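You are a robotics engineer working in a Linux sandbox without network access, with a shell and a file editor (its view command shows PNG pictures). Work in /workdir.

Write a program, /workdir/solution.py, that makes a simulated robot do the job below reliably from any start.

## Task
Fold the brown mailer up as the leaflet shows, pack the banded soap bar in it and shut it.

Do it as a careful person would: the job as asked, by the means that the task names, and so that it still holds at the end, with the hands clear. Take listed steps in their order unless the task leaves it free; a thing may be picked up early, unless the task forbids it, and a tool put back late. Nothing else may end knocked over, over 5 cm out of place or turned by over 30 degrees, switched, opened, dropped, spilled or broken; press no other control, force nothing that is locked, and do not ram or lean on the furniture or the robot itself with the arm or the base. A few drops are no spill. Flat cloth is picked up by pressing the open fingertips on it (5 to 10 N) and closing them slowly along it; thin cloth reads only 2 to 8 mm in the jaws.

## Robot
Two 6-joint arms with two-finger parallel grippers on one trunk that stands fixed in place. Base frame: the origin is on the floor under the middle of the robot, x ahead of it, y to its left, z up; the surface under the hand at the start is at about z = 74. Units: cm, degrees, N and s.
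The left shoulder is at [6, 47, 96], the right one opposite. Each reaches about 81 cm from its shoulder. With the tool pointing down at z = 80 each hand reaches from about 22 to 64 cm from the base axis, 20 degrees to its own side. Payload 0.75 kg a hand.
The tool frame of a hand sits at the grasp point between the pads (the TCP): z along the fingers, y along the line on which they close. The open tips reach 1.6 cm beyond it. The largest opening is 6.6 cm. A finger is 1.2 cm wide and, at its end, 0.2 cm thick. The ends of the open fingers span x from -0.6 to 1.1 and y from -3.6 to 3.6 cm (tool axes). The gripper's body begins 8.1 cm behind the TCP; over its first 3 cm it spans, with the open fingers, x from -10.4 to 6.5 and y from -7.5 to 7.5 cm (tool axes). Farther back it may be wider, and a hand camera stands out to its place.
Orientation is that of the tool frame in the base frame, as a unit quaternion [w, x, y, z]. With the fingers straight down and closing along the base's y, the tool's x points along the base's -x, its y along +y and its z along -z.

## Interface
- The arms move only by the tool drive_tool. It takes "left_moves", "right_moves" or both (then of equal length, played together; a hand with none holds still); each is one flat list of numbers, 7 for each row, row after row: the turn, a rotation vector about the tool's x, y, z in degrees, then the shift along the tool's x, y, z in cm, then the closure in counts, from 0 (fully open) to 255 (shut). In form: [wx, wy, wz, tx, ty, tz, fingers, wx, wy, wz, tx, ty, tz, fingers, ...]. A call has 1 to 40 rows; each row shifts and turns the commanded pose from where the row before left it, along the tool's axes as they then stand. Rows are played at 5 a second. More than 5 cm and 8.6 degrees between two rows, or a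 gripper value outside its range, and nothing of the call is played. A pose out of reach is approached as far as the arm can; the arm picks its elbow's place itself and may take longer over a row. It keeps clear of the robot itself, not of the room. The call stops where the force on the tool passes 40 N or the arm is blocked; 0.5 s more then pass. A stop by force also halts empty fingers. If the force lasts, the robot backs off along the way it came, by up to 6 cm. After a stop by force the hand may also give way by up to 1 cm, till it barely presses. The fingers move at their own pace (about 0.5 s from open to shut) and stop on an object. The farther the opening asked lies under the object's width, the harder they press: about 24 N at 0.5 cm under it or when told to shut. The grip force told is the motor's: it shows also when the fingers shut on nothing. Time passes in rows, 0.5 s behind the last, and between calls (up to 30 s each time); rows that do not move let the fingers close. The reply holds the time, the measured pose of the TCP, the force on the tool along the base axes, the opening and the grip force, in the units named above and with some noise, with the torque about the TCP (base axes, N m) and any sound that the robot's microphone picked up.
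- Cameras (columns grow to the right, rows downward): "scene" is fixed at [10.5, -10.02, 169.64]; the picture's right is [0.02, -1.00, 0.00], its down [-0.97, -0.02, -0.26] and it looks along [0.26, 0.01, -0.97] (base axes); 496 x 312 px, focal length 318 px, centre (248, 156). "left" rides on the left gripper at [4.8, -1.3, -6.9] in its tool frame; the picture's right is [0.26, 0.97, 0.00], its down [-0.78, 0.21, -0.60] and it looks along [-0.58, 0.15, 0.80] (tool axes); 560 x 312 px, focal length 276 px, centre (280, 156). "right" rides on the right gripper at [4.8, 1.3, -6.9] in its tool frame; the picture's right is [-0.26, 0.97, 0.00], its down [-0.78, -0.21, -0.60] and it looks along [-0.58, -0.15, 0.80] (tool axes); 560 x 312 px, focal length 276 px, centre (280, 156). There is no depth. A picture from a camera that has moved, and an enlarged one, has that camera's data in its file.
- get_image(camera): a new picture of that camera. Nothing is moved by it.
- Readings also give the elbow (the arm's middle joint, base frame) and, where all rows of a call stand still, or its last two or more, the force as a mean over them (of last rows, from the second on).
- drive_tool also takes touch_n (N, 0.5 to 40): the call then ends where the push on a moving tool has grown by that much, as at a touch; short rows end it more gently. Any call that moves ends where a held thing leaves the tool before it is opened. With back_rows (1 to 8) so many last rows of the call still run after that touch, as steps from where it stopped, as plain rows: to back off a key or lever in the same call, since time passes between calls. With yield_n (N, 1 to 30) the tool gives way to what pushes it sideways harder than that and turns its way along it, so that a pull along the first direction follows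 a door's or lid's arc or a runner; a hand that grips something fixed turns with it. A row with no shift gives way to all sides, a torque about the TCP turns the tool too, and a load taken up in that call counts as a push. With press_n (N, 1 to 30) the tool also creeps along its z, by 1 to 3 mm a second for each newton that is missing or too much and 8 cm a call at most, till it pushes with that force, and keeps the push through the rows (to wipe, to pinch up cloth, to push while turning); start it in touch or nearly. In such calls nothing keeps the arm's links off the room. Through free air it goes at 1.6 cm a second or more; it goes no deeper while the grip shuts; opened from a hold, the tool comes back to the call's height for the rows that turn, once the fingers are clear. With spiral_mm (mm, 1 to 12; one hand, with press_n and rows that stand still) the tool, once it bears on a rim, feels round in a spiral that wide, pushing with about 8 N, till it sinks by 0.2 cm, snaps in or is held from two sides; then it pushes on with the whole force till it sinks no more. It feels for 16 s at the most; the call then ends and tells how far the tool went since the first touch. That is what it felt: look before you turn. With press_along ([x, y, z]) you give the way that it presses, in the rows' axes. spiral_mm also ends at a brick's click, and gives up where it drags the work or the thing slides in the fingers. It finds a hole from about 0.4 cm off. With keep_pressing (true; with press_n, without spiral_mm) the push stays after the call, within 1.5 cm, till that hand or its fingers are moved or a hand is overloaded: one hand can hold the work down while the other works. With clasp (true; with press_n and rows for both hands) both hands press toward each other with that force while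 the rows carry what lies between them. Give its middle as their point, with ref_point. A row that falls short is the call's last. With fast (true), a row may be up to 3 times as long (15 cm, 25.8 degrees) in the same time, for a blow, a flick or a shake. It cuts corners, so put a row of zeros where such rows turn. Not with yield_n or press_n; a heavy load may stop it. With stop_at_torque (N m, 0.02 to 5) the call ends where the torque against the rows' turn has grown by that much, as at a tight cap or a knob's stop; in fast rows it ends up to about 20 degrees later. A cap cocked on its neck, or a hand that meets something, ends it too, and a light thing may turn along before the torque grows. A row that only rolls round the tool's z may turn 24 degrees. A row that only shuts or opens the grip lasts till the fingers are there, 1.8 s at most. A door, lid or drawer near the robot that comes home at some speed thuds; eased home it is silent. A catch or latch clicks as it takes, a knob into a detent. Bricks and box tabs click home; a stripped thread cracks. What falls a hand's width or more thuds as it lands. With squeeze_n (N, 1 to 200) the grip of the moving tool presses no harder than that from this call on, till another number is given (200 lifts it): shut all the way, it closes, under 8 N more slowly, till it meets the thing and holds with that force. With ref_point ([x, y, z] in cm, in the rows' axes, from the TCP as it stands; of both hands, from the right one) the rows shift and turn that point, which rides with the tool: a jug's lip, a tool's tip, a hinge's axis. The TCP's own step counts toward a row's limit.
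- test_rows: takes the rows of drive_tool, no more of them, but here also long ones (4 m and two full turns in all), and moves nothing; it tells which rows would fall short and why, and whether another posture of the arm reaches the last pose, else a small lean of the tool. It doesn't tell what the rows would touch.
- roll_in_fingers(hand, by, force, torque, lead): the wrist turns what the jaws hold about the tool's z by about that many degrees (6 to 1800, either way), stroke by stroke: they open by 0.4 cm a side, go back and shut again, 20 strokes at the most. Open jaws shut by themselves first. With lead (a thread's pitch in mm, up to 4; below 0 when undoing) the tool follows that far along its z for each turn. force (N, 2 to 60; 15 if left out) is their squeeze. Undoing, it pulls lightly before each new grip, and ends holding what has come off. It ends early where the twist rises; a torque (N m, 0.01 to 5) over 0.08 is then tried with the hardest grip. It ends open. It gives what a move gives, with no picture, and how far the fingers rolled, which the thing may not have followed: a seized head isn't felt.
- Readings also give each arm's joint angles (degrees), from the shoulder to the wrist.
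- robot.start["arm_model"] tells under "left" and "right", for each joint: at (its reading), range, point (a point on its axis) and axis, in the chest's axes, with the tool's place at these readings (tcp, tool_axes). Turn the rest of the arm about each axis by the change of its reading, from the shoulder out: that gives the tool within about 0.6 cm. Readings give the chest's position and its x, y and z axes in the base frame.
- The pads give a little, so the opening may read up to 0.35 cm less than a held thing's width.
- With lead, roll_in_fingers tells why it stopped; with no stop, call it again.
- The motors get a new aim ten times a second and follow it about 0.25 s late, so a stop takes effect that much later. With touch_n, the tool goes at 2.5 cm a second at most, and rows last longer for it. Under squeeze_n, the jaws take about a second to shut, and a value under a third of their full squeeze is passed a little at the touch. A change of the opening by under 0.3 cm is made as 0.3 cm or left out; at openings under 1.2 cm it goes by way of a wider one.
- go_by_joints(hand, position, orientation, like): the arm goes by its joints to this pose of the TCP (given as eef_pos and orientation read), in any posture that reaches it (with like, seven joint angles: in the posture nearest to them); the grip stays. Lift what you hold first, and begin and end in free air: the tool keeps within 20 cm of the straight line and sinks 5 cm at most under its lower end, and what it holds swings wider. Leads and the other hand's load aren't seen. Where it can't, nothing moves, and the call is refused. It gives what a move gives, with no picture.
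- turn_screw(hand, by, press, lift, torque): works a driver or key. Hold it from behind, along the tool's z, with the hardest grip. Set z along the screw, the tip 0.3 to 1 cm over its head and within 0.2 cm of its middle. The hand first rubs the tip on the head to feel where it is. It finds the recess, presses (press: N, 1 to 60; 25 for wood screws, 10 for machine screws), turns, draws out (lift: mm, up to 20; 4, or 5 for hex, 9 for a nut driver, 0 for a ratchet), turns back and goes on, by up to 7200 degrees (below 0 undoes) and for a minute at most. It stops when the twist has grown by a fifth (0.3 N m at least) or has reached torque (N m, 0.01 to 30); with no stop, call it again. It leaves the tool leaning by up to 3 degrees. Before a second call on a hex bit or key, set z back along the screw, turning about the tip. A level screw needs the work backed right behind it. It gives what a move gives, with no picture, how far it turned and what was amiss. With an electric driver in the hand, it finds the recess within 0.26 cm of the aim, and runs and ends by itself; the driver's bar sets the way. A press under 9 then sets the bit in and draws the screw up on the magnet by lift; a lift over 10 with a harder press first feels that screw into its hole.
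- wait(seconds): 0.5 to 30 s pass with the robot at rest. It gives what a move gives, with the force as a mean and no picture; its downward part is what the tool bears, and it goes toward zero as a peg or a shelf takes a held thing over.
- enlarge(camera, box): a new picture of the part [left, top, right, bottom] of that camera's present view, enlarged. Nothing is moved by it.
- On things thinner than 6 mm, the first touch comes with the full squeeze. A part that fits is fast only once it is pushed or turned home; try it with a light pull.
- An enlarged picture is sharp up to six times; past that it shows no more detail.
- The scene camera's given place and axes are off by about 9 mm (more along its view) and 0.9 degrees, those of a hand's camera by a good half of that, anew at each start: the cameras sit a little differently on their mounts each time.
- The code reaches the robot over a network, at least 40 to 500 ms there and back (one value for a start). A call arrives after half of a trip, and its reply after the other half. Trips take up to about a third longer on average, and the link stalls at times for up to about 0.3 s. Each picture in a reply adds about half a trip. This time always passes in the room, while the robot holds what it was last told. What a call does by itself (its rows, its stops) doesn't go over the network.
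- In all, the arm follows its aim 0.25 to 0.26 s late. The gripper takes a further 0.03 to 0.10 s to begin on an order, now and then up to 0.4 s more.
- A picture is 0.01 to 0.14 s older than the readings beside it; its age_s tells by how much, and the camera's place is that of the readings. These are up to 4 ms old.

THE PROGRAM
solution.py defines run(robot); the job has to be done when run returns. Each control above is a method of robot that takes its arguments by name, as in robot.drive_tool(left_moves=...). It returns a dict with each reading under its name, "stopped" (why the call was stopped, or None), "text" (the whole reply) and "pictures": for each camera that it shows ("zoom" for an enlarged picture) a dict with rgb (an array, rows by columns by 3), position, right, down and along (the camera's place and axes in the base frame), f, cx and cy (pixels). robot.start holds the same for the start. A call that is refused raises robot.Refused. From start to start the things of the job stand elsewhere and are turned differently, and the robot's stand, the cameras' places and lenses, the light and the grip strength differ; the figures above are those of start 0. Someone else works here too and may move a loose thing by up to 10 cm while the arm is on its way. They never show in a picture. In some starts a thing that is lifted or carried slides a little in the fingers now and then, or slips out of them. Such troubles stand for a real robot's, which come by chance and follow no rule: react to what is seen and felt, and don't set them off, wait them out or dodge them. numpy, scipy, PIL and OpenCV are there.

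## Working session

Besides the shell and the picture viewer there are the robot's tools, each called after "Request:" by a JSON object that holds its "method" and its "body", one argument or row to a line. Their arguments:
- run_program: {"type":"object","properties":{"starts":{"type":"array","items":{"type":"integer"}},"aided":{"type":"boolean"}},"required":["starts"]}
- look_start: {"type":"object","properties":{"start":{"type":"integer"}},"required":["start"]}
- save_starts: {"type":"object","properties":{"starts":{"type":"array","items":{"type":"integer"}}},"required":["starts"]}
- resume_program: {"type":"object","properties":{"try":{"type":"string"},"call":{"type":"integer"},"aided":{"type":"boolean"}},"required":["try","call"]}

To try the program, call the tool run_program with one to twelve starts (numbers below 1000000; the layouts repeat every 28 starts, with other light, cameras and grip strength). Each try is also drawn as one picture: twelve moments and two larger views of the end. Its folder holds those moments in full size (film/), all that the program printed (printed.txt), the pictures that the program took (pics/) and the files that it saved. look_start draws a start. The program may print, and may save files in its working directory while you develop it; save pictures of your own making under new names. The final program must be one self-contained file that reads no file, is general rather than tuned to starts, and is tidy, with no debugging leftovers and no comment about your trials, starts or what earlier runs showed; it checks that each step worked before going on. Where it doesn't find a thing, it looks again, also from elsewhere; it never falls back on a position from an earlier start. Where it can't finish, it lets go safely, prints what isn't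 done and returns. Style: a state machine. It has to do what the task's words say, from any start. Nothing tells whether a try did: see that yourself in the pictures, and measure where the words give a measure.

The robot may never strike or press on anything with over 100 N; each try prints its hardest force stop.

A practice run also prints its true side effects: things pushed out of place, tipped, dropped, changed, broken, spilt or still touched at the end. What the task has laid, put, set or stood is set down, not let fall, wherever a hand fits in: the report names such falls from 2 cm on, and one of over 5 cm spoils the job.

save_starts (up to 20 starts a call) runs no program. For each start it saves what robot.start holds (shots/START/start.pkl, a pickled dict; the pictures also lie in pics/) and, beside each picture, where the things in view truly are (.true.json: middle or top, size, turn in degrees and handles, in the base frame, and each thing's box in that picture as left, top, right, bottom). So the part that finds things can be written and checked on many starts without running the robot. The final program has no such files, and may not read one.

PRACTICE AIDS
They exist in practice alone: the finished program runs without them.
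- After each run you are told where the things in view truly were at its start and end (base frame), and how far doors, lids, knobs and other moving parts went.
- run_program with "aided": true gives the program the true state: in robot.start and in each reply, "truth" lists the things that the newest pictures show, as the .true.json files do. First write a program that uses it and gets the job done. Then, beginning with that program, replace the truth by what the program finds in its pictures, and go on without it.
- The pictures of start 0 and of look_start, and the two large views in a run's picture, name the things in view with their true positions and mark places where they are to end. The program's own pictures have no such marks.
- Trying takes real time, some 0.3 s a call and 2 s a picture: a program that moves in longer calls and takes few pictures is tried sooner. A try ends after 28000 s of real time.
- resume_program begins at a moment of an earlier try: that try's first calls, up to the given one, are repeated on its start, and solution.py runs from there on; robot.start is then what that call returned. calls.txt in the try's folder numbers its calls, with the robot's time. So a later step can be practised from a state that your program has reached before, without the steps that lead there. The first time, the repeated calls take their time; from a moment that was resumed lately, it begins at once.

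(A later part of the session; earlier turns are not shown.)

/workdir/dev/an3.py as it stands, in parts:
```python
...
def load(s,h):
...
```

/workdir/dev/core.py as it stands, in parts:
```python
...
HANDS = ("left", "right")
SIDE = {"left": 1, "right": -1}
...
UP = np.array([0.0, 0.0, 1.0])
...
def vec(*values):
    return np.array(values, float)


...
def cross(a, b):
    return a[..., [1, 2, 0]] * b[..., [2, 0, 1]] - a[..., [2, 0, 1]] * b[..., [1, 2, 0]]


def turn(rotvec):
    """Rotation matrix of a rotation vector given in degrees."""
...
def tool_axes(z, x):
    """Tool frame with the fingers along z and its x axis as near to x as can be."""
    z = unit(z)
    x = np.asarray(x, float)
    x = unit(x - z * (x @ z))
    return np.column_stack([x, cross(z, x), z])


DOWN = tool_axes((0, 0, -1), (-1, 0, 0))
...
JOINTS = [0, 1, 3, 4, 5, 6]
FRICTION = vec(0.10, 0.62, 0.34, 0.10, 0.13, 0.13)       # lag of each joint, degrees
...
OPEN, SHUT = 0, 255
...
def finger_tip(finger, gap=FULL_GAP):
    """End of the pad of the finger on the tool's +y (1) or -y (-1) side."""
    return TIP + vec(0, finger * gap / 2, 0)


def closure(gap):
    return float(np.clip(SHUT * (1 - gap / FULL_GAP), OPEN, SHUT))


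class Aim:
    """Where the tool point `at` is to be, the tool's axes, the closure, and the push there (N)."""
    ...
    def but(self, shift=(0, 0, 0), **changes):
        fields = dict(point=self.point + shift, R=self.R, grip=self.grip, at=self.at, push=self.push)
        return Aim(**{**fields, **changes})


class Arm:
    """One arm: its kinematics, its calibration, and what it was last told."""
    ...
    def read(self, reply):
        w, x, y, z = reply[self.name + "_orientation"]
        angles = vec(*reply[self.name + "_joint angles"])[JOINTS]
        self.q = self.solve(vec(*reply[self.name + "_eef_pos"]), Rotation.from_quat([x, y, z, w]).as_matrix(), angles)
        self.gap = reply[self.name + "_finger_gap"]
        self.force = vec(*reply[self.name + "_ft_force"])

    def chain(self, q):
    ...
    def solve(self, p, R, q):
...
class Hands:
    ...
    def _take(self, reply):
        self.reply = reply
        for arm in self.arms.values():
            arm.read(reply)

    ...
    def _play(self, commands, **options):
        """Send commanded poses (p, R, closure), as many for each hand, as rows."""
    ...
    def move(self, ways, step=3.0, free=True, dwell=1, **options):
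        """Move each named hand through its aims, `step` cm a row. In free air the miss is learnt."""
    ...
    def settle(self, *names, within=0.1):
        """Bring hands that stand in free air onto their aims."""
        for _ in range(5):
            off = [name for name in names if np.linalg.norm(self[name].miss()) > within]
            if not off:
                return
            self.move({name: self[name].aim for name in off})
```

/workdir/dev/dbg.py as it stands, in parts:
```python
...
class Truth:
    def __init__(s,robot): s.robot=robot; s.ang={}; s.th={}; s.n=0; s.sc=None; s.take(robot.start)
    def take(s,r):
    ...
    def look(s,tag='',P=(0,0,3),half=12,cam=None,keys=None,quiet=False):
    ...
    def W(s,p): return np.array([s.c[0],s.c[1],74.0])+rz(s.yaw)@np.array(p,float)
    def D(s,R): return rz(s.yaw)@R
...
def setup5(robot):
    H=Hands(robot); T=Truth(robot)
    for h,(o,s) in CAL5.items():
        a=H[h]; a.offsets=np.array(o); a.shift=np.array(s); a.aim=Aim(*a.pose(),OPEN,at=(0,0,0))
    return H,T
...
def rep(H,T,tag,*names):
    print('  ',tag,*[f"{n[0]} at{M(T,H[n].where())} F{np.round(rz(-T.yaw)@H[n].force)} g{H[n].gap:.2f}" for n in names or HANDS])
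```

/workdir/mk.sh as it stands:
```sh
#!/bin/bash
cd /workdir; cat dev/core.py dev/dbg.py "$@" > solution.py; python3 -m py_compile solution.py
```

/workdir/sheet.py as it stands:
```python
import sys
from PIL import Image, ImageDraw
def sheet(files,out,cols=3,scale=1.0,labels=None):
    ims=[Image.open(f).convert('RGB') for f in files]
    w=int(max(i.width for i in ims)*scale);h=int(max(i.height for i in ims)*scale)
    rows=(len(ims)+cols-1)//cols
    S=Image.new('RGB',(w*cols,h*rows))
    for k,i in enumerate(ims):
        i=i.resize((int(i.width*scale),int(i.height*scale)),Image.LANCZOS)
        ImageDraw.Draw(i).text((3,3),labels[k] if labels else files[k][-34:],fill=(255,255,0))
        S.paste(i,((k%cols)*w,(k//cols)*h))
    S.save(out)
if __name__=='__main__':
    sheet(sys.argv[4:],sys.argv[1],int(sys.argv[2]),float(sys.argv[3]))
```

Request:
{"method": "run_program", "body": {
  "starts": [5],
  "aided": true
}}

```text
start 5: the program crashed; ended at 11 s after 7 calls; force stops 0; side effects: order box lid is still touched; picture: runs/014_start5/film.png
truly, at the start (base frame, cm): brown mailer middle [32.4, -4.2, 74.1], turned -85.0 degrees; banded soap bar middle [46.8, -27.5, 75.5], turned 14.0 degrees; brown mailer inside top [32.8, -4.1, 74.3], turned -85.0 degrees; brown mailer left outer wall middle [31.4, 7.4, 74.1], turned to -0.0 degrees (shut 90.0, open 0.0); brown mailer left wall top middle [31.1, 10.5, 74.1], turned to -0.0 degrees (shut 90.0, open 0.0); brown mailer left back ear middle [39.2, 7.2, 74.1], turned to 0.0 degrees (shut 90.0, open 0.0); brown mailer left inner wall middle [30.8, 13.5, 74.1], turned to -0.0 degrees (shut 90.0, open 0.0); brown mailer left front ear middle [23.7, 5.9, 74.1], turned to -0.0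 degrees (shut 90.0, open 0.0); guest soap middle [44.8, -37.0, 76.7], turned -93.0 degrees; brown mailer back wall middle [40.3, -3.5, 74.1], turned to -0.0 degrees (shut 90.0, open 0.0); guest soap middle [38.8, -37.0, 76.7], turned -88.0 degrees; brown mailer left lid wing middle [47.2, 6.8, 74.1], turned to 0.0 degrees (shut 90.0, open 0.0); brown mailer front wall middle [24.5, -4.8, 74.1], turned to 0.0 degrees (shut 90.0, open 0.0); guest soap middle [32.8, -37.0, 76.7], turned -92.0 degrees; brown mailer lid middle [48.0, -2.8, 74.1], turned to -0.0 degrees (shut 90.0, open 0.0); brown mailer right inner wall middle [33.9, -21.8, 74.1], turned to -0.0 degrees (shut 90.0, open 0.0)
truly, at the end (base frame, cm): brown mailer middle [32.4, -4.2, 74.2], turned -85.0 degrees; banded soap bar middle [46.8, -27.5, 75.5], turned 14.0 degrees; brown mailer inside top [32.8, -4.1, 74.3], turned -85.0 degrees; brown mailer lid middle [48.0, -2.8, 74.1], turned to 0.0 degrees (shut 90.0, open 0.0); brown mailer right lid wing middle [48.9, -12.5, 74.2], turned to 0.1 degrees (shut 90.0, open 0.0); brown mailer back wall middle [40.3, -3.5, 74.1], turned to -0.0 degrees (shut 90.0, open 0.0); brown mailer tuck flap middle [55.3, -2.2, 74.2], turned to 0.0 degrees (shut 90.0, open 0.0); brown mailer right back ear middle [41.0, -14.2, 74.2], turned to 0.1 degrees (shut 90.0, open 0.0); brown mailer left lid wing middle [47.2, 6.8, 74.2], turned to 0.0 degrees (shut 90.0, open 0.0); brown mailer left back ear middle [39.2, 7.2, 74.2], turned to 0.0 degrees (shut 90.0, open 0.0); brown mailer right outer wall middle [33.4, -15.7, 74.2], turned to 0.0 degrees (shut 90.0, open 0.0); brown mailer right wall top middle [33.6, -18.8, 74.2], turned to -0.0 degrees (shut 90.0, open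 0.0); brown mailer left wall top middle [31.1, 10.5, 74.2], turned to -0.0 degrees (shut 90.0, open 0.0); brown mailer left inner wall middle [30.8, 13.4, 74.2], turned to -0.0 degrees (shut 90.0, open 0.0); brown mailer left outer wall middle [31.4, 7.4, 74.2], turned to -0.0 degrees (shut 90.0, open 0.0); brown mailer right inner wall middle [33.9, -21.8, 74.2], turned to -0.0 degrees (shut 90.0, open 0.0)
truly, parts that move: brown mailer left outer wall turns from 90 (shut) to 0 (open) degrees: -0 at the start, -0 to -0 on the way, -0 at the end; brown mailer left wall top turns from 90 (shut) to 0 (open) degrees: -0 at the start, -0 to -0 on the way, -0 at the end; brown mailer left back ear turns from 90 (shut) to 0 (open) degrees: 0 at the start, 0 to 0 on the way, 0 at the end; brown mailer left inner wall turns from 90 (shut) to 0 (open) degrees: -0 at the start, -0 to -0 on the way, -0 at the end; brown mailer left front ear turns from 90 (shut) to 0 (open) degrees: -0 at the start, -0 to -0 on the way, -0 at the end; brown mailer back wall turns from 90 (shut) to 0 (open) degrees: -0 at the start, -0 to -0 on the way, -0 at the end; brown mailer left lid wing turns from 90 (shut) to 0 (open) degrees: 0 at the start, 0 to 0 on the way, 0 at the end; brown mailer front wall turns from 90 (shut) to 0 (open) degrees: 0 at the start, 0 to 0 on the way, 0 at the end
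   hold r at[15.42 -3.08  0.3 ] F[-2.  3. 18.] g6.55
[1] s M [32.4 -4.2 74.2] 4.9 0 bw=-0 lid=0
Traceback (most recent call last):
  File "solution.py", line 346, in run
    z0=0.2*cos(pit); g0=T.ang['Llidwing']
                        ~~~~~^^^^^^^^^^^^
KeyError: 'Llidwing'
```

```bash
cd /workdir; sed -i 's/s.ang={};/s.ang=__import__("collections").defaultdict(float);/' dev/dbg.py; ./mk.sh dev/e8.py
```

```text
(no output)
```

Request:
{"method": "run_program", "body": {
  "starts": [5],
  "aided": true
}}

```text
start 5: the program ran to its end; ended at 103 s after 65 calls; force stops 0; side effects: order box lid is still touched; picture: runs/015_start5/film.png
truly, at the start (base frame, cm): brown mailer middle [32.4, -4.2, 74.1], turned -85.0 degrees; banded soap bar middle [46.8, -27.5, 75.5], turned 14.0 degrees; brown mailer inside top [32.8, -4.1, 74.3], turned -85.0 degrees; brown mailer left outer wall middle [31.4, 7.4, 74.1], turned to -0.0 degrees (shut 90.0, open 0.0); brown mailer left wall top middle [31.1, 10.5, 74.1], turned to -0.0 degrees (shut 90.0, open 0.0); brown mailer left back ear middle [39.2, 7.2, 74.1], turned to 0.0 degrees (shut 90.0, open 0.0); brown mailer left inner wall middle [30.8, 13.5, 74.1], turned to -0.0 degrees (shut 90.0, open 0.0); brown mailer left front ear middle [23.7, 5.9, 74.1], turned to -0.0 degrees (shut 90.0, open 0.0); guest soap middle [44.8, -37.0, 76.7], turned -93.0 degrees; brown mailer back wall middle [40.3, -3.5, 74.1], turned to -0.0 degrees (shut 90.0, open 0.0); guest soap middle [38.8, -37.0, 76.7], turned -88.0 degrees; brown mailer left lid wing middle [47.2, 6.8, 74.1], turned to 0.0 degrees (shut 90.0, open 0.0); brown mailer front wall middle [24.5, -4.8, 74.1], turned to 0.0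 degrees (shut 90.0, open 0.0); guest soap middle [32.8, -37.0, 76.7], turned -92.0 degrees; brown mailer lid middle [48.0, -2.8, 74.1], turned to -0.0 degrees (shut 90.0, open 0.0); brown mailer right inner wall middle [33.9, -21.8, 74.1], turned to -0.0 degrees (shut 90.0, open 0.0)
truly, at the end (base frame, cm): brown mailer middle [33.0, -4.0, 74.2], turned -89.0 degrees; banded soap bar middle [46.8, -27.5, 75.5], turned 14.0 degrees; brown mailer inside top [33.4, -4.0, 74.3], turned -89.0 degrees; brown mailer lid middle [48.7, -3.8, 74.1], turned to 0.1 degrees (shut 90.0, open 0.0); brown mailer right lid wing middle [48.8, -13.5, 74.2], turned to 0.1 degrees (shut 90.0, open 0.0); brown mailer tuck flap middle [56.0, -3.7, 74.2], turned to 0.0 degrees (shut 90.0, open 0.0); brown mailer back wall middle [40.9, -3.9, 74.2], turned to -0.1 degrees (shut 90.0, open 0.0); brown mailer left lid wing middle [48.6, 5.8, 74.5], turned to 11.4 degrees (shut 90.0, open 0.0); brown mailer right back ear middle [40.9, -14.6, 74.2], turned to 0.1 degrees (shut 90.0, open 0.0); brown mailer left back ear middle [40.7, 6.8, 74.2], turned to 0.0 degrees (shut 90.0, open 0.0); brown mailer right outer wall middle [33.2, -15.6, 74.2], turned to 0.0 degrees (shut 90.0, open 0.0); brown mailer left outer wall middle [32.9, 7.6, 74.2], turned to 0.0 degrees (shut 90.0, open 0.0); brown mailer right wall top middle [33.2, -18.7, 74.2], turned to -0.0 degrees (shut 90.0, open 0.0); brown mailer left wall top middle [32.8, 10.7, 74.2], turned to -0.0 degrees (shut 90.0, open 0.0); brown mailer left inner wall middle [32.8, 13.7, 74.2], turned to -0.0 degrees (shut 90.0, open 0.0); brown mailer right inner wall middle [33.2, -21.7, 74.2], turned to -0.0 degrees (shut 90.0, open 0.0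)
truly, parts that move: brown mailer left outer wall turns from 90 (shut) to 0 (open) degrees: -0 at the start, -0 to -0 on the way, 0 at the end; brown mailer left wall top turns from 90 (shut) to 0 (open) degrees: -0 at the start, -0 to -0 on the way, -0 at the end; brown mailer left back ear turns from 90 (shut) to 0 (open) degrees: 0 at the start, 0 to 0 on the way, 0 at the end; brown mailer left inner wall turns from 90 (shut) to 0 (open) degrees: -0 at the start, -0 to -0 on the way, -0 at the end; brown mailer left front ear turns from 90 (shut) to 0 (open) degrees: -0 at the start, -0 to -0 on the way, -0 at the end; brown mailer back wall turns from 90 (shut) to 0 (open) degrees: -0 at the start, -0.1 to -0 on the way, -0.1 at the end; brown mailer left lid wing turns from 90 (shut) to 0 (open) degrees: 0 at the start, 0 to 29.4 on the way, 11.4 at the end; brown mailer front wall turns from 90 (shut) to 0 (open) degrees: 0 at the start, 0 to 0 on the way, 0 at the end
   hold r at[15.55 -3.22  0.3 ] F[ 7.  8. 15.] g6.58
[1] s M [32.4 -4.2 74.2] 4.9 0 bw=-0 lid=0
   down l at[16.67 12.92  0.27] F[-9.  9.  1.] g6.61
   in l at[15.28 10.28  0.7 ] F[ 4. -5.  1.] g6.61
   a10 l at[15.28 10.27  0.9 ] F[ 8. -8. -4.] g6.61
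[2] p20_10 M [32.4 -4.2 74.2] 4.9 0 bw=-0 lid=0
   a20 l at[15.23 10.27  1.66] F[-0. -1. -4.] g6.61
[3] p20_20 M [32.4 -4.2 74.2] 4.9 0 bw=-0 lid=0
[4] end M [32.4 -4.2 74.2] 4.9 0 bw=-0 lid=0
[5] s M [32.4 -4.2 74.2] 4.9 0 bw=-0 lid=0
   down l at[16.87 12.91  0.13] F[-3.  5.  1.] g6.61
   in l at[16.87 12.13  0.19] F[1. 6. 2.] g6.61
   a10 l at[16.93 12.06  0.42] F[13. -6. -4.] g6.61
[6] p40_10 M [32.5 -4.3 74.2] 4.3 0 bw=-0 lid=0
   a20 l at[17.06 11.79  1.84] F[ 9. -4. -1.] g6.61
[7] p40_20 M [32.6 -4.2 74.2] 3.3 0 bw=-0 lid=0
[8] end M [32.6 -4.2 74.2] 3.3 0 bw=-0 lid=0
[9] s M [32.6 -4.2 74.2] 3.3 0 bw=-0 lid=0
   down l at[16.78 12.99  0.21] F[-4.  5. -0.] g6.61
   in l at[16.77 12.04  0.34] F[-0.  7.  2.] g6.61
   a10 l at[16.74 12.02  0.57] F[ 19. -11.  -4.] g6.61
[10] p60_10 M [32.8 -4.2 74.2] 1.9 0 bw=-0 lid=0
   a20 l at[16.79 11.66  2.21] F[10. -4.  1.] g6.61
[11] p60_20 M [33.  -4.  74.2] 0.7 0 bw=-0 lid=0
[12] end M [33.  -4.  74.2] 0.7 0 bw=-0 lid=0
[13] s M [33.  -4.  74.2] 0.7 0 bw=-0 lid=0
   down l at[16.71 13.06  0.13] F[ 7. -6.  4.] g6.58
   in l at[16.59 12.11  0.13] F[5. 3. 5.] g6.61
   a10 l at[16.58 12.1   0.12] F[ 0.  6. -1.] g6.61
[14] p80_10 M [33.  -4.  74.2] 0.7 0 bw=-0 lid=0
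   a20 l at[16.45 11.99  0.63] F[12. -3. -3.] g6.61
[15] p80_20 M [33.  -4.  74.2] 0.7 0 bw=-0 lid=0
[16] end M [33.  -4.  74.2] 0.7 0 bw=-0 lid=0
[17] end M [33.  -4.  74.2] 0.7 0 bw=-0 lid=0
```

```bash
cd /workdir; cat > dev/e9.py <<'EOF'
def run(robot):
    H,T=setup5(robot); log=[]
    def go(qs):
        H._play({h:[(*H[h].chain(base[h]+d)[:2],0) for d in qs] for h in HANDS})
        return np.array([H[h].q-base[h] for h in HANDS])
    for P in ([32,16,80],[46,10,80]):
        H.move({h:Aim([P[0],P[1]*SIDE[h],P[2]],DOWN) for h in HANDS})
        base={h:H[h].goal.copy() for h in HANDS}
        one=np.ones(6); F=FRICTION
        print('pose',P,base['left'])
        for sg in (1,-1):
            go([one*sg*2]*3); r=go([one*sg*1,one*0]); print('plain',sg,r.ravel())
            for t in (2,10):
                H._take(robot.wait(seconds=t)); print('  wait',t,np.array([H[h].q-base[h] for h in HANDS]).ravel())
        for name,seq in (('A',[1.5,1.5,-1.25,-1.25,1,1,-.75,-.75,.5,.5,0]),('B',[2.5,-2.2,1.9,-1.6,1.3,-1,.7,0]),('C',[1,1,1,-1,-1,-1,0])):
            for sg in (1,-1):
                go([one*sg*2]*3); go([one*sg*1,one*0]); r=go([F*s for s in seq]); print(name,sg,r.ravel())
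        go([one*-2]*3); go([-one,one*0])
        print('stairs',np.array([go([one*s])[0][1:3] for s in np.arange(0.25,2.6,0.25)]).T)
        go([one*0])
EOF
./mk.sh dev/e9.py
```

```text
(no output)
```

Request:
{"method": "run_program", "body": {
  "starts": [5],
  "aided": true
}}

```text
start 5: the program crashed; ended at 156 s after 80 calls; force stops 0; side effects: none; picture: runs/016_start5/film.png
truly, at the start (base frame, cm): brown mailer middle [32.4, -4.2, 74.1], turned -85.0 degrees; banded soap bar middle [46.8, -27.5, 75.5], turned 14.0 degrees; brown mailer inside top [32.8, -4.1, 74.3], turned -85.0 degrees; brown mailer left outer wall middle [31.4, 7.4, 74.1], turned to -0.0 degrees (shut 90.0, open 0.0); brown mailer left wall top middle [31.1, 10.5, 74.1], turned to -0.0 degrees (shut 90.0, open 0.0); brown mailer left back ear middle [39.2, 7.2, 74.1], turned to 0.0 degrees (shut 90.0, open 0.0); brown mailer left inner wall middle [30.8, 13.5, 74.1], turned to -0.0 degrees (shut 90.0, open 0.0); brown mailer left front ear middle [23.7, 5.9, 74.1], turned to -0.0 degrees (shut 90.0, open 0.0); guest soap middle [44.8, -37.0, 76.7], turned -93.0 degrees; brown mailer back wall middle [40.3, -3.5, 74.1], turned to -0.0 degrees (shut 90.0, open 0.0); guest soap middle [38.8, -37.0, 76.7], turned -88.0 degrees; brown mailer left lid wing middle [47.2, 6.8, 74.1], turned to 0.0 degrees (shut 90.0, open 0.0); brown mailer front wall middle [24.5, -4.8, 74.1], turned to 0.0 degrees (shut 90.0, open 0.0); guest soap middle [32.8, -37.0, 76.7], turned -92.0 degrees; brown mailer lid middle [48.0, -2.8, 74.1], turned to -0.0 degrees (shut 90.0, open 0.0); brown mailer right inner wall middle [33.9, -21.8, 74.1], turned to -0.0 degrees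 (shut 90.0, open 0.0)
truly, at the end (base frame, cm): brown mailer middle [32.4, -4.2, 74.1], turned -85.0 degrees; banded soap bar middle [46.8, -27.5, 75.5], turned 14.0 degrees; brown mailer inside top [32.8, -4.1, 74.3], turned -85.0 degrees; brown mailer left back ear middle [39.2, 7.2, 74.1], turned to 0.0 degrees (shut 90.0, open 0.0); brown mailer right back ear middle [41.0, -14.2, 74.1], turned to 0.0 degrees (shut 90.0, open 0.0); brown mailer left lid wing middle [47.2, 6.8, 74.1], turned to 0.0 degrees (shut 90.0, open 0.0); brown mailer back wall middle [40.3, -3.5, 74.1], turned to -0.0 degrees (shut 90.0, open 0.0); brown mailer right lid wing middle [48.9, -12.5, 74.1], turned to 0.0 degrees (shut 90.0, open 0.0); brown mailer lid middle [48.0, -2.8, 74.1], turned to -0.0 degrees (shut 90.0, open 0.0); brown mailer right outer wall middle [33.4, -15.7, 74.1], turned to -0.0 degrees (shut 90.0, open 0.0); brown mailer left outer wall middle [31.4, 7.4, 74.1], turned to -0.0 degrees (shut 90.0, open 0.0); brown mailer left wall top middle [31.1, 10.5, 74.1], turned to -0.0 degrees (shut 90.0, open 0.0); brown mailer left inner wall middle [30.8, 13.5, 74.1], turned to -0.0 degrees (shut 90.0, open 0.0); brown mailer right wall top middle [33.6, -18.8, 74.1], turned to -0.0 degrees (shut 90.0, open 0.0); brown mailer tuck flap middle [55.3, -2.2, 74.1], turned to -0.0 degrees (shut 90.0, open 0.0); brown mailer right inner wall middle [33.9, -21.8, 74.1], turned to -0.0 degrees (shut 90.0, open 0.0)
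truly, parts that move: brown mailer left outer wall turns from 90 (shut) to 0 (open) degrees: -0 at the start, -0 to -0 on the way, -0 at the end; brown mailer left wall top turns from 90 (shut) to 0 (open) degrees: -0 at the start, -0 to -0 on the way, -0 at the end; brown mailer left back ear turns from 90 (shut) to 0 (open) degrees: 0 at the start, 0 to 0 on the way, 0 at the end; brown mailer left inner wall turns from 90 (shut) to 0 (open) degrees: -0 at the start, -0 to -0 on the way, -0 at the end; brown mailer left front ear turns from 90 (shut) to 0 (open) degrees: -0 at the start, -0 to -0 on the way, -0 at the end; brown mailer back wall turns from 90 (shut) to 0 (open) degrees: -0 at the start, -0 to -0 on the way, -0 at the end; brown mailer left lid wing turns from 90 (shut) to 0 (open) degrees: 0 at the start, 0 to 0 on the way, 0 at the end; brown mailer front wall turns from 90 (shut) to 0 (open) degrees: 0 at the start, 0 to 0 on the way, 0 at the end
.18  0.21 -0.12  0.41  0.25 -0.64 -0.32  0.16]
B -1 [-0.17  0.21 -0.06  0.27 -0.22  0.02 -0.24  0.39  0.13 -0.43 -0.02  0.02]
C 1 [-0.1   0.1   0.15  0.19 -0.07  0.03 -0.09  0.32 -0.04 -0.55 -0.18  0.13]
C -1 [-0.02 -0.4   0.11 -0.05 -0.16  0.36 -0.08  0.47 -0.12 -0.46 -0.33  0.09]
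stairs [[-0.84 -0.44 -0.16 -0.04  0.29  0.69  0.77  1.05  1.19  1.69]
 [ 0.43  0.49  0.6   1.02  1.23  1.41  1.78  2.2   2.49  2.53]]
pose [46, 10, 80] [43.3  50.76 56.8  -3.84 74.51 40.26]
plain 1 [-0.29  1.32  0.31  0.22  0.36 -0.02  0.19  1.48  0.28 -0.26  0.41  0.52]
  wait 2 [-0.3   1.08  0.29  0.34  0.06 -0.06  0.16  1.38  0.05 -0.26  0.41  0.26]
  wait 10 [-0.31  0.8   0.12  0.29  0.1  -0.07  0.18  1.17 -0.27 -0.32  0.53  0.29]
plain -1 [-0.18 -0.77  0.08  0.25 -0.25 -0.53  0.2  -0.6   0.36 -0.69 -0.62  0.06]
  wait 2 [-0.15 -0.77  0.31  0.23 -0.31 -0.38  0.15 -0.5   0.4  -0.63 -0.52  0.11]
  wait 10 [-0.14 -0.53  0.34  0.2  -0.1  -0.36  0.13 -0.32  0.47 -0.57 -0.36  0.08]
A 1 [-0.03  0.74 -0.05  0.24 -0.07 -0.   -0.    0.67  0.36 -0.32  0.08 -0.  ]
A -1 [-0.04  0.05 -0.48  0.2   0.31 -0.17  0.23  0.42 -0.17 -0.26  0.22  0.32]
B 1 [-0.02  1.01 -0.3   0.31  0.15 -0.13  0.02  1.37 -0.53 -0.4   0.17  0.04]
B -1 [-0.02  0.59 -0.13  0.25 -0.   -0.    0.11  1.09 -0.79 -0.38  0.55  0.12]
C 1 [-0.02  0.65  0.14  0.23 -0.18 -0.33 -0.01  1.56 -0.86 -0.24  0.32 -0.26]
C -1 [ 0.06  0.21 -0.1   0.27  0.02 -0.06  0.17  0.39  0.07 -0.34 -0.25  0.17]
stairs [[-0.33 -0.09  0.34  0.43  0.58  0.96  0.93  1.13  1.11  1.56]
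 [ 0.56  0.46  0.57  0.69  1.22  1.19  1.69  2.51  2.9   2.92]]
Traceback (most recent call last):
  File "solution.py", line 355, in run
    go([one*0])
    ~~^^^^^^^^^
  File "solution.py", line 339, in go
    H._play({h:[(*H[h].chain(base[h]+d)[:2],0) for d in qs] for h in HANDS})
    ~~~~~~~^^^^^^^^^^^^^^^^^^^^^^^^^^^^^^^^^^^^^^^^^^^^^^^^^^^^^^^^^^^^^^^^^
  File "solution.py", line 247, in _play
    self._take(self.robot.drive_tool(**moves, **options))
               ~~~~~~~~~~~~~~~~~~~~~^^^^^^^^^^^^^^^^^^^^
Refused: row 1 steps farther than a row can; nothing moved
```

```bash
cd /workdir; head -19 runs/016_start5/printed.txt; head -12 runs/016_start5/calls.txt | cut -c1-150
```

```text
pose [32, 16, 80] [ 50.07  25.45 104.21  -3.83  52.41  47.02]
plain 1 [ 0.16  1.08  0.38  0.49  0.02  0.24  0.2   0.99  0.42 -0.47  0.56  0.72]
  wait 2 [ 0.16  0.86  0.34  0.33 -0.29  0.11  0.17  0.9   0.19 -0.49  0.56  0.7 ]
  wait 10 [ 0.14  0.65  0.27  0.31 -0.33  0.1   0.14  0.64  0.02 -0.53  0.5   0.69]
plain -1 [-0.02 -0.86 -0.2   0.01 -0.14 -0.16 -0.21 -0.52 -0.51 -0.84 -0.16  0.05]
  wait 2 [-0.03 -0.82 -0.07  0.22 -0.15 -0.18 -0.16 -0.5  -0.36 -0.72 -0.09  0.15]
  wait 10 [ 0.03 -0.69  0.08  0.15 -0.01 -0.07 -0.14 -0.34 -0.27 -0.7  -0.01  0.16]
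A 1 [ 0.07 -0.25  0.56  0.17 -0.3  -0.13 -0.19  0.53 -0.17 -0.44  0.14 -0.16]
A -1 [ 0.18 -0.1   0.45  0.08 -0.23  0.38  0.05  0.17  0.13 -0.51 -0.04  0.7 ]
B 1 [ 0.05  0.55 -0.13  0.13  0.18  0.21 -0.12  0.41  0.25 -0.64 -0.32  0.16]
B -1 [-0.17  0.21 -0.06  0.27 -0.22  0.02 -0.24  0.39  0.13 -0.43 -0.02  0.02]
C 1 [-0.1   0.1   0.15  0.19 -0.07  0.03 -0.09  0.32 -0.04 -0.55 -0.18  0.13]
C -1 [-0.02 -0.4   0.11 -0.05 -0.16  0.36 -0.08  0.47 -0.12 -0.46 -0.33  0.09]
stairs [[-0.84 -0.44 -0.16 -0.04  0.29  0.69  0.77  1.05  1.19  1.69]
 [ 0.43  0.49  0.6   1.02  1.23  1.41  1.78  2.2   2.49  2.53]]
pose [46, 10, 80] [43.3  50.76 56.8  -3.84 74.51 40.26]
plain 1 [-0.29  1.32  0.31  0.22  0.36 -0.02  0.19  1.48  0.28 -0.26  0.41  0.52]
  wait 2 [-0.3   1.08  0.29  0.34  0.06 -0.06  0.16  1.38  0.05 -0.26  0.41  0.26]
  wait 10 [-0.31  0.8   0.12  0.29  0.1  -0.07  0.18  1.17 -0.27 -0.32  0.53  0.29]
1 3.1 s drive_tool
2 4.4 s drive_tool
3 5.6 s drive_tool
4 8.3 s wait
5 19.1 s wait
6 20.5 s drive_tool
7 21.6 s drive_tool
8 24.4 s wait
9 35.1 s wait
10 36.4 s drive_tool
11 37.6 s drive_tool
12 40.6 s drive_tool
```

```bash
cd /workdir; cat > dev/e10.py <<'EOF'
def crease(H,T,h,hinge,out,L,d,top,P,sq,K,roll=1):
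    out=vec(*out,0); axis=cross(out,UP)          # folding turns about this axis
    best=None
    for s in (1,-1):
        R=tool_axes((0,0,-1),cross(T.D(out)*s,-UP))   # tool y = s*out
        if best is None or R[:,0]@DOWN[:,0]*roll>best[0]: best=(R[:,0]@DOWN[:,0]*roll,s,R)
    _,s,R=best; g=L+d+0.35; ax=T.D(axis)
    def aim(a,gap,grip,push): return Aim(T.W(vec(*hinge,0.3)-out*(d+0.1)),turn(ax*(a-2.9))@R,grip,at=finger_tip(-s,gap+0.2),push=(0,0,-push))
    a=aim(0,g,closure(g),0)
    H.move({h:[H[h].aim.but([0,0,3]),a.but([0,0,7]),a.but([0,0,1])]}); H.settle(h); rep(H,T,'over',h)
    H.move({h:[a,aim(0,g,closure(g),8)]},step=0.4,free=False); rep(H,T,'down',h)
    T.look('down',cam=h,keys=K)
    g=L+d
    H.move({h:aim(0,g,closure(g-0.9),8)},free=False,dwell=6,squeeze_n=sq); rep(H,T,'grip',h)
    T.look('grip',cam=h,keys=K)
    for t in range(10,top+1,10):
        H.move({h:aim(t,H[h].gap,closure(g-0.9),P)},step=0.5,free=False); rep(H,T,f'a{t}',h)
        T.look(f'a{t}',cam=h,keys=K)
    H.move({h:aim(t,H[h].gap,OPEN,0)},free=False,dwell=3,squeeze_n=200)
    a=H[h].aim
    H.move({h:[a.but(-a.R[:,2]*6),Aim(a.point+[0,0,10],R)]})
    T.look('end',vec(*hinge,0),12,keys=K)
def run(robot):
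    H,T=setup5(robot)
    H.move({'right':Aim([30,-38,100],DOWN)})
    crease(H,T,'left',(2.5,15.01),(0,1),5.37,0.25,50,14,6,('Low','Lwt','Liw'))
    crease(H,T,'left',(-5.15,4),(-1,0),5.45,0.4,50,14,6,('fw',))
    crease(H,T,'left',(16.8,7.72),(0,1),4.66,0.4,50,14,6,('Llidwing',))
EOF
./mk.sh dev/e10.py
```

```text
(no output)
```

Request:
{"method": "run_program", "body": {
  "starts": [5],
  "aided": true
}}

```text
start 5: the program crashed; ended at 27 s after 19 calls; force stops 0; side effects: order box left roll is still touched; order box left inner is still touched; picture: runs/017_start5/film.png
truly, at the start (base frame, cm): brown mailer middle [32.4, -4.2, 74.1], turned -85.0 degrees; banded soap bar middle [46.8, -27.5, 75.5], turned 14.0 degrees; brown mailer inside top [32.8, -4.1, 74.3], turned -85.0 degrees; brown mailer left outer wall middle [31.4, 7.4, 74.1], turned to -0.0 degrees (shut 90.0, open 0.0); brown mailer left wall top middle [31.1, 10.5, 74.1], turned to -0.0 degrees (shut 90.0, open 0.0); brown mailer left back ear middle [39.2, 7.2, 74.1], turned to 0.0 degrees (shut 90.0, open 0.0); brown mailer left inner wall middle [30.8, 13.5, 74.1], turned to -0.0 degrees (shut 90.0, open 0.0); brown mailer left front ear middle [23.7, 5.9, 74.1], turned to -0.0 degrees (shut 90.0, open 0.0); guest soap middle [44.8, -37.0, 76.7], turned -93.0 degrees; brown mailer back wall middle [40.3, -3.5, 74.1], turned to -0.0 degrees (shut 90.0, open 0.0); guest soap middle [38.8, -37.0, 76.7], turned -88.0 degrees; brown mailer left lid wing middle [47.2, 6.8, 74.1], turned to 0.0 degrees (shut 90.0, open 0.0); brown mailer front wall middle [24.5, -4.8, 74.1], turned to 0.0 degrees (shut 90.0, open 0.0); guest soap middle [32.8, -37.0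, 76.7], turned -92.0 degrees; brown mailer lid middle [48.0, -2.8, 74.1], turned to -0.0 degrees (shut 90.0, open 0.0); brown mailer right inner wall middle [33.9, -21.8, 74.1], turned to -0.0 degrees (shut 90.0, open 0.0)
truly, at the end (base frame, cm): brown mailer middle [33.2, -5.5, 74.2], turned -84.0 degrees; banded soap bar middle [46.8, -27.5, 75.5], turned 14.0 degrees; brown mailer inside top [33.6, -5.4, 74.3], turned -84.0 degrees; brown mailer left inner wall middle [31.3, 11.5, 75.8], turned to 34.7 degrees (shut 90.0, open 0.0); brown mailer left wall top middle [31.6, 9.1, 74.2], turned to 3.6 degrees (shut 90.0, open 0.0); brown mailer left outer wall middle [31.9, 6.0, 74.1], turned to -0.1 degrees (shut 90.0, open 0.0); brown mailer left back ear middle [39.7, 6.0, 74.2], turned to 0.0 degrees (shut 90.0, open 0.0); brown mailer left front ear middle [24.3, 4.4, 74.2], turned to -0.0 degrees (shut 90.0, open 0.0); brown mailer left lid wing middle [47.7, 5.8, 74.2], turned to 0.0 degrees (shut 90.0, open 0.0); brown mailer back wall middle [41.0, -4.6, 74.2], turned to 0.0 degrees (shut 90.0, open 0.0); brown mailer front wall middle [25.3, -6.3, 74.2], turned to -0.0 degrees (shut 90.0, open 0.0); brown mailer lid middle [48.7, -3.8, 74.2], turned to 0.0 degrees (shut 90.0, open 0.0); guest soap middle [32.8, -37.0, 76.7], turned -92.0 degrees; guest soap middle [26.8, -37.0, 76.7], turned -87.0 degrees; brown mailer tuck flap middle [56.0, -3.0, 74.2], turned to 0.0 degrees (shut 90.0, open 0.0); guest soap middle [38.8, -37.0, 76.7], turned -88.0 degrees
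truly, parts that move: brown mailer left outer wall turns from 90 (shut) to 0 (open) degrees: -0 at the start, -0.1 to -0 on the way, -0.1 at the end; brown mailer left wall top turns from 90 (shut) to 0 (open) degrees: -0 at the start, -0 to 4.4 on the way, 3.6 at the end; brown mailer left back ear turns from 90 (shut) to 0 (open) degrees: 0 at the start, 0 to 0 on the way, 0 at the end; brown mailer left inner wall turns from 90 (shut) to 0 (open) degrees: -0 at the start, -0 to 34.7 on the way, 34.7 at the end; brown mailer left front ear turns from 90 (shut) to 0 (open) degrees: -0 at the start, -0 to -0 on the way, -0 at the end; brown mailer back wall turns from 90 (shut) to 0 (open) degrees: -0 at the start, -0 to -0 on the way, 0 at the end; brown mailer left lid wing turns from 90 (shut) to 0 (open) degrees: 0 at the start, 0 to 0 on the way, 0 at the end; brown mailer front wall turns from 90 (shut) to 0 (open) degrees: 0 at the start, 0 to 0 on the way, -0 at the end
   over l at[ 2.34 14.65  1.2 ] F[ 3. -5. -4.] g5.99
   down l at[ 2.47 14.8   0.31] F[-1.  0.  4.] g5.99
[1] down M [32.4 -4.2 74.2] 5.0 0 Liw=0 Low=-0 Lwt=0
   grip l at[ 2.49 14.85  0.32] F[-3.  3.  4.] g5.38
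[2] grip M [32.4 -4.  74.2] 5.0 0 Liw=0 Low=-0 Lwt=-0
   a10 l at[ 2.53 14.83  0.31] F[-2.  4.  8.] g5.12
[3] a10 M [32.4 -4.1 74.2] 5.1 0 Liw=10 Low=-0 Lwt=0
   a20 l at[ 2.62 14.82  0.38] F[-1.  6.  7.] g5.04
[4] a20 M [32.7 -4.4 74.2] 5.7 0 Liw=15 Low=-0 Lwt=4
   a30 l at[ 2.62 14.63  0.4 ] F[-2.  7. 10.] g5.04
[5] a30 M [33.  -4.9 74.2] 6.2 0 Liw=24 Low=-0 Lwt=4
   a40 l at[ 2.64 14.44  0.39] F[-8. 19. 12.] g5.04
[6] a40 M [33.2 -5.5 74.2] 6.2 0 Liw=35 Low=-0 Lwt=4
Traceback (most recent call last):
  File "solution.py", line 361, in run
    crease(H,T,'left',(2.5,15.01),(0,1),5.37,0.25,50,14,6,('Low','Lwt','Liw'))
    ~~~~~~^^^^^^^^^^^^^^^^^^^^^^^^^^^^^^^^^^^^^^^^^^^^^^^^^^^^^^^^^^^^^^^^^^^^
  File "solution.py", line 352, in crease
    H.move({h:aim(t,H[h].gap,closure(g-0.9),P)},step=0.5,free=False); rep(H,T,f'a{t}',h)
    ~~~~~~^^^^^^^^^^^^^^^^^^^^^^^^^^^^^^^^^^^^^^^^^^^^^^^^^^^^^^^^^^
  File "solution.py", line 265, in move
    rows, last = self._trace(ways, step)
                 ~~~~~~~~~~~^^^^^^^^^^^^
  File "solution.py", line 232, in _trace
    q[name] = self[name].readings_for(begin + (b.point - begin) * f - R @ b.at, R, q[name])
              ~~~~~~~~~~~~~~~~~~~~~~~^^^^^^^^^^^^^^^^^^^^^^^^^^^^^^^^^^^^^^^^^^^^^^^^^^^^^^
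  File "solution.py", line 186, in readings_for
    raise Trouble(f"the {self.name} hand does not reach {np.round(p, 1)}")
<run_path>.Trouble: the left hand does not reach [34.4 10.6 77.2]
```

```bash
cd /workdir; python3 sheet.py /tmp/s.png 3 0.9 runs/017_start5/v_00[1-6]*.png; python3 - <<'EOF'
import pickle
s=pickle.load(open('/workdir/shots/5/start.pkl','rb'))
print(s['arm_model']['left'])
EOF
```

```text
{'at': [54.51, 28.58, 0.0, 66.19, 0.02, 86.22, 54.29], 'range': [[-175.0, 175.0], [-104.0, 70.0], [0.0, 0.0], [2.0, 178.0], [-175.0, 175.0], [-105.0, 126.0], [-175.0, 175.0]], 'point': [[6.0, 47.0, -4.8], [6.0, 47.0, 0.0], [6.0, 47.0, 0.0], [17.37, 31.06, 23.49], [28.94, 14.83, 21.83], [34.73, 6.72, 21.0], [34.62, 6.86, 10.53]], 'axis': [[0.0, 0.0, -1.0], [0.8142, 0.5806, 0.0], [0.0, 0.0, 0.0], [0.8142, 0.5806, 0.0], [-0.5786, 0.8114, 0.0832], [0.8142, 0.5807, -0.0004], [0.0104, -0.0138, 0.9999]], 'slides': [False, False, False, False, False, False, False], 'tcp': [34.53, 6.99, 1.03], 'tool_axes': [[-1.0, 0.0029, 0.0096], [0.0031, 0.9999, 0.0138], [-0.0096, 0.0138, -0.9999]]}
```

View /tmp/s.png

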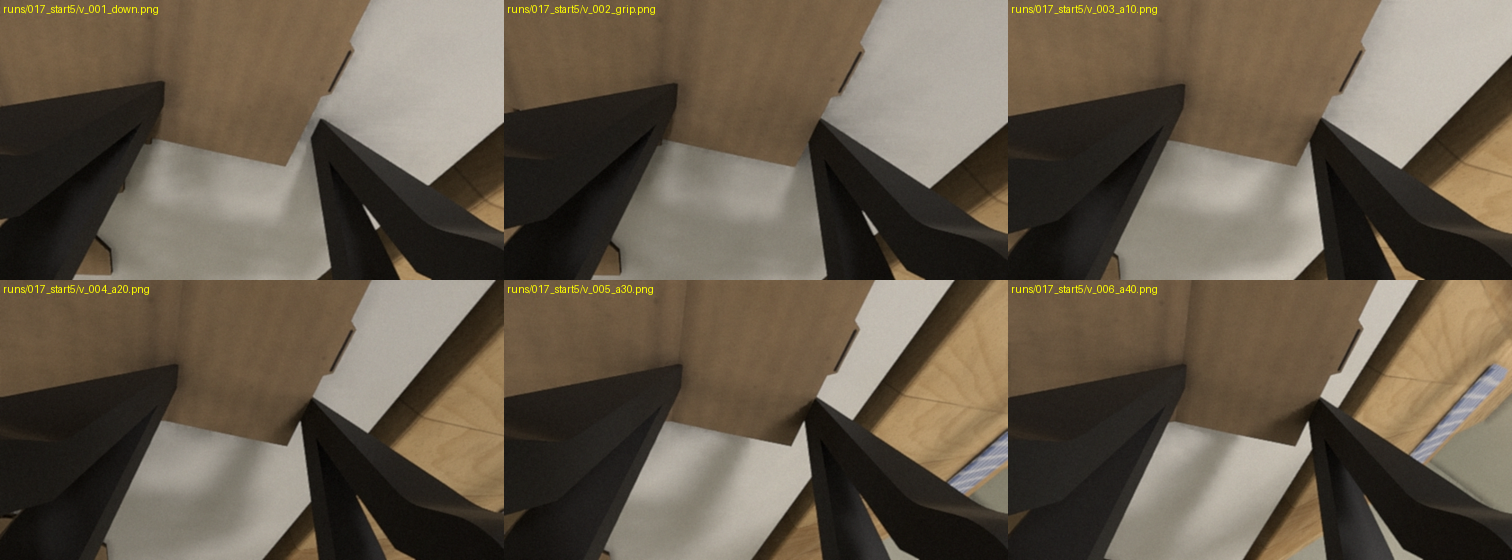

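```bash
cd /workdir/dev; cat > an5.py <<'EOF'
import pickle,numpy as np
from core import *
np.set_printoptions(precision=3,suppress=True,linewidth=200)
for st in (5,6,8):
    D=pickle.load(open(f'../runs/010_start{st}/log.pkl','rb'))
    for h in HANDS:
        a=Arm(h,D['start']); E=[];TAU=[];G=[];DQ=[]
        for d in D['log']:
            if d['h']!=h: continue
            a.read(d['r']); q=a.q
            if abs(q[4])<12: continue
            qc=a.solve(d['cmd'][0],d['cmd'][1],q)
            if np.abs(qc-q).max()>2.5: continue
            p,R,ax,pt=a.chain(q); F=np.array(d['r'][h+'_ft_force']); M=np.array(d['r'][h+'_torque'])
            tau=cross(ax,p-pt)@F/100+ax@M
            E.append(qc-q); TAU.append(tau); G.append(cross(ax,p-10*R[:,2]-pt)[:,2]); DQ.append(q-np.array(d['r'][h+'_joint angles'])[JOINTS])
        E=np.array(E);TAU=np.array(TAU);G=np.array(G);DQ=np.array(DQ)
        out=[]
        for j in range(6):
            A=np.column_stack([-TAU[:,j],G[:,j],np.ones(len(E))]); x=np.linalg.lstsq(A,E[:,j],rcond=None)[0]; r=E[:,j]-A@x
            out.append((np.degrees(1/x[0]),x[1],x[2],r.std(),TAU[:,j].std()))
        print(st,h,len(E),'dq noise',DQ.std(0)); print(np.array(out).T)
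EOF
python3 an5.py
```

```text
5 left 9 dq noise [0.039 0.039 0.085 0.106 0.059 0.098]
[[  334.54   -764.415   463.94   -258.08  -1388.934   -10.911]
 [    0.        0.063    -0.283    -0.166     0.001 -1196.634]
 [   -0.104     3.505    -8.108     0.514    -0.274    -0.222]
 [    0.172     0.366     0.337     0.199     0.399     0.176]
 [    0.308     1.519     3.155     0.143     2.228     0.036]]
5 right 96 dq noise [0.037 0.045 0.064 0.097 0.067 0.102]
[[  528.976   277.165   449.733  -612.937 -7530.085    34.721]
 [    0.        0.006     0.055    -0.016     0.004  -166.671]
 [    0.108     0.389     1.441     0.411    -0.108     0.077]
 [    0.213     0.499     0.393     0.381     0.333     0.356]
 [    0.817     1.219     2.527     0.375     1.555     0.064]]
6 left 6 dq noise [0.024 0.057 0.073 0.07  0.077 0.066]
[[  208.468   -86.27    635.069   -95.713 -2128.839    -9.164]
 [    0.        0.577     0.281     0.509     0.072   -82.384]
 [    0.022    30.262     8.288     0.005    -0.267     0.17 ]
 [    0.107     0.359     0.297     0.194     0.06      0.162]
 [    0.443     1.26      3.936     0.082     2.78      0.039]]
6 right 162 dq noise [0.042 0.04  0.059 0.096 0.072 0.112]
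[[ 1092.625   343.42    434.446 -5252.356 -1339.936   -51.177]
 [    0.        0.01      0.012     0.005    -0.008    -9.929]
 [    0.06      0.477     0.394     0.423    -0.19     -0.162]
 [    0.194     0.595     0.388     0.363     0.38      0.383]
 [    0.645     1.142     2.845     0.259     1.846     0.065]]
8 left 9 dq noise [0.019 0.075 0.093 0.068 0.076 0.081]
[[-2266.903  -690.864   459.641 -1479.775 -1221.054    17.768]
 [    0.        0.072    -0.239     0.102     0.015   601.423]
 [    0.093     3.864    -6.795     0.016    -0.491     0.028]
 [    0.095     0.511     0.226     0.085     0.224     0.174]
 [    0.527     1.825     4.004     0.115     2.758     0.035]]
8 right 3 dq noise [0.042 0.046 0.024 0.053 0.066 0.094]
[[-1079.392  -149.959   347.392  2571.283  -286.101   -52.016]
 [    0.        2.577    -0.483    -0.286    -1.204 11140.249]
 [   -0.061   124.544   -13.572     1.318    -1.069   -18.9  ]
 [    0.068     0.        0.        0.        0.        0.   ]
 [    0.387     1.258     2.344     0.169     1.122     0.034]]
```

```bash
cd /workdir; cat > dev/e11.py <<'EOF'
def run(robot):
    H,T=setup5(robot); h='left'
    def go(qs):
        H._play({h:[(*H[h].chain(base+d)[:2],0) for d in qs]})
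        return np.concatenate([H[h].q-base,H[h].chain(H[h].q)[0]-H[h].chain(base)[0]])
    H.move({h:Aim([36,10,80],DOWN)}); base=H[h].goal.copy(); one=np.ones(6)
    f=open('out.txt','w')
    for sg in (1,-1):
        for k in range(4):
            go([one*sg*2]*3); print('rep',sg,go([one*sg*1,one*0,one*0]),file=f)
    for k in range(5): print('still',go([one*0]),file=f)
    for k in range(4):
        go([one*2]*3); print('slow',go([one*s for s in np.linspace(1.8,0,10)]),file=f)
    for j in (0,1,2,4):
        e=np.eye(6)[j]; go([-2*e]*2)
        r=np.array([go([e*s])-np.concatenate([e*s,np.zeros(3)]) for s in [*np.arange(-1,1.1,0.2),*np.arange(0.8,-1.1,-0.2)]]); print('joint',j,r[:,j],'others sd',r[:,:6].std(0),file=f); go([e*0])
EOF
./mk.sh dev/e11.py
```

```text
(no output)
```

Request:
{"method": "run_program", "body": {
  "starts": [5],
  "aided": true
}}

```text
start 5: the program ran to its end; ended at 135 s after 122 calls; force stops 0; side effects: none; picture: runs/018_start5/film.png
truly, at the start (base frame, cm): brown mailer middle [32.4, -4.2, 74.1], turned -85.0 degrees; banded soap bar middle [46.8, -27.5, 75.5], turned 14.0 degrees; brown mailer inside top [32.8, -4.1, 74.3], turned -85.0 degrees; brown mailer left outer wall middle [31.4, 7.4, 74.1], turned to -0.0 degrees (shut 90.0, open 0.0); brown mailer left wall top middle [31.1, 10.5, 74.1], turned to -0.0 degrees (shut 90.0, open 0.0); brown mailer left back ear middle [39.2, 7.2, 74.1], turned to 0.0 degrees (shut 90.0, open 0.0); brown mailer left inner wall middle [30.8, 13.5, 74.1], turned to -0.0 degrees (shut 90.0, open 0.0); brown mailer left front ear middle [23.7, 5.9, 74.1], turned to -0.0 degrees (shut 90.0, open 0.0); guest soap middle [44.8, -37.0, 76.7], turned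 -93.0 degrees; brown mailer back wall middle [40.3, -3.5, 74.1], turned to -0.0 degrees (shut 90.0, open 0.0); guest soap middle [38.8, -37.0, 76.7], turned -88.0 degrees; brown mailer left lid wing middle [47.2, 6.8, 74.1], turned to 0.0 degrees (shut 90.0, open 0.0); brown mailer front wall middle [24.5, -4.8, 74.1], turned to 0.0 degrees (shut 90.0, open 0.0); guest soap middle [32.8, -37.0, 76.7], turned -92.0 degrees; brown mailer lid middle [48.0, -2.8, 74.1], turned to -0.0 degrees (shut 90.0, open 0.0); brown mailer right inner wall middle [33.9, -21.8, 74.1], turned to -0.0 degrees (shut 90.0, open 0.0)
truly, at the end (base frame, cm): brown mailer middle [32.4, -4.2, 74.1], turned -85.0 degrees; banded soap bar middle [46.8, -27.5, 75.5], turned 14.0 degrees; brown mailer inside top [32.8, -4.1, 74.3], turned -85.0 degrees; brown mailer left back ear middle [39.2, 7.2, 74.1], turned to 0.0 degrees (shut 90.0, open 0.0); brown mailer left wall top middle [31.1, 10.5, 74.1], turned to -0.0 degrees (shut 90.0, open 0.0); brown mailer left outer wall middle [31.4, 7.4, 74.1], turned to -0.0 degrees (shut 90.0, open 0.0); brown mailer left inner wall middle [30.8, 13.5, 74.1], turned to -0.0 degrees (shut 90.0, open 0.0); brown mailer left lid wing middle [47.2, 6.8, 74.1], turned to 0.0 degrees (shut 90.0, open 0.0); brown mailer left front ear middle [23.7, 5.9, 74.1], turned to -0.0 degrees (shut 90.0, open 0.0); brown mailer back wall middle [40.3, -3.5, 74.1], turned to -0.0 degrees (shut 90.0, open 0.0); brown mailer lid middle [48.0, -2.8, 74.1], turned to -0.0 degrees (shut 90.0, open 0.0); brown mailer front wall middle [24.5, -4.8, 74.1], turned to 0.0 degrees (shut 90.0, open 0.0); brown mailer tuck flap middle [55.3, -2.2, 74.1], turned to -0.0 degrees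 (shut 90.0, open 0.0); brown mailer right back ear middle [41.0, -14.2, 74.1], turned to 0.0 degrees (shut 90.0, open 0.0); guest soap middle [44.8, -37.0, 76.7], turned -93.0 degrees; brown mailer right lid wing middle [48.9, -12.5, 74.1], turned to 0.0 degrees (shut 90.0, open 0.0)
truly, parts that move: brown mailer left outer wall turns from 90 (shut) to 0 (open) degrees: -0 at the start, -0 to -0 on the way, -0 at the end; brown mailer left wall top turns from 90 (shut) to 0 (open) degrees: -0 at the start, -0 to -0 on the way, -0 at the end; brown mailer left back ear turns from 90 (shut) to 0 (open) degrees: 0 at the start, 0 to 0 on the way, 0 at the end; brown mailer left inner wall turns from 90 (shut) to 0 (open) degrees: -0 at the start, -0 to -0 on the way, -0 at the end; brown mailer left front ear turns from 90 (shut) to 0 (open) degrees: -0 at the start, -0 to -0 on the way, -0 at the end; brown mailer back wall turns from 90 (shut) to 0 (open) degrees: -0 at the start, -0 to -0 on the way, -0 at the end; brown mailer left lid wing turns from 90 (shut) to 0 (open) degrees: 0 at the start, 0 to 0 on the way, 0 at the end; brown mailer front wall turns from 90 (shut) to 0 (open) degrees: 0 at the start, 0 to 0 on the way, 0 at the end
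```

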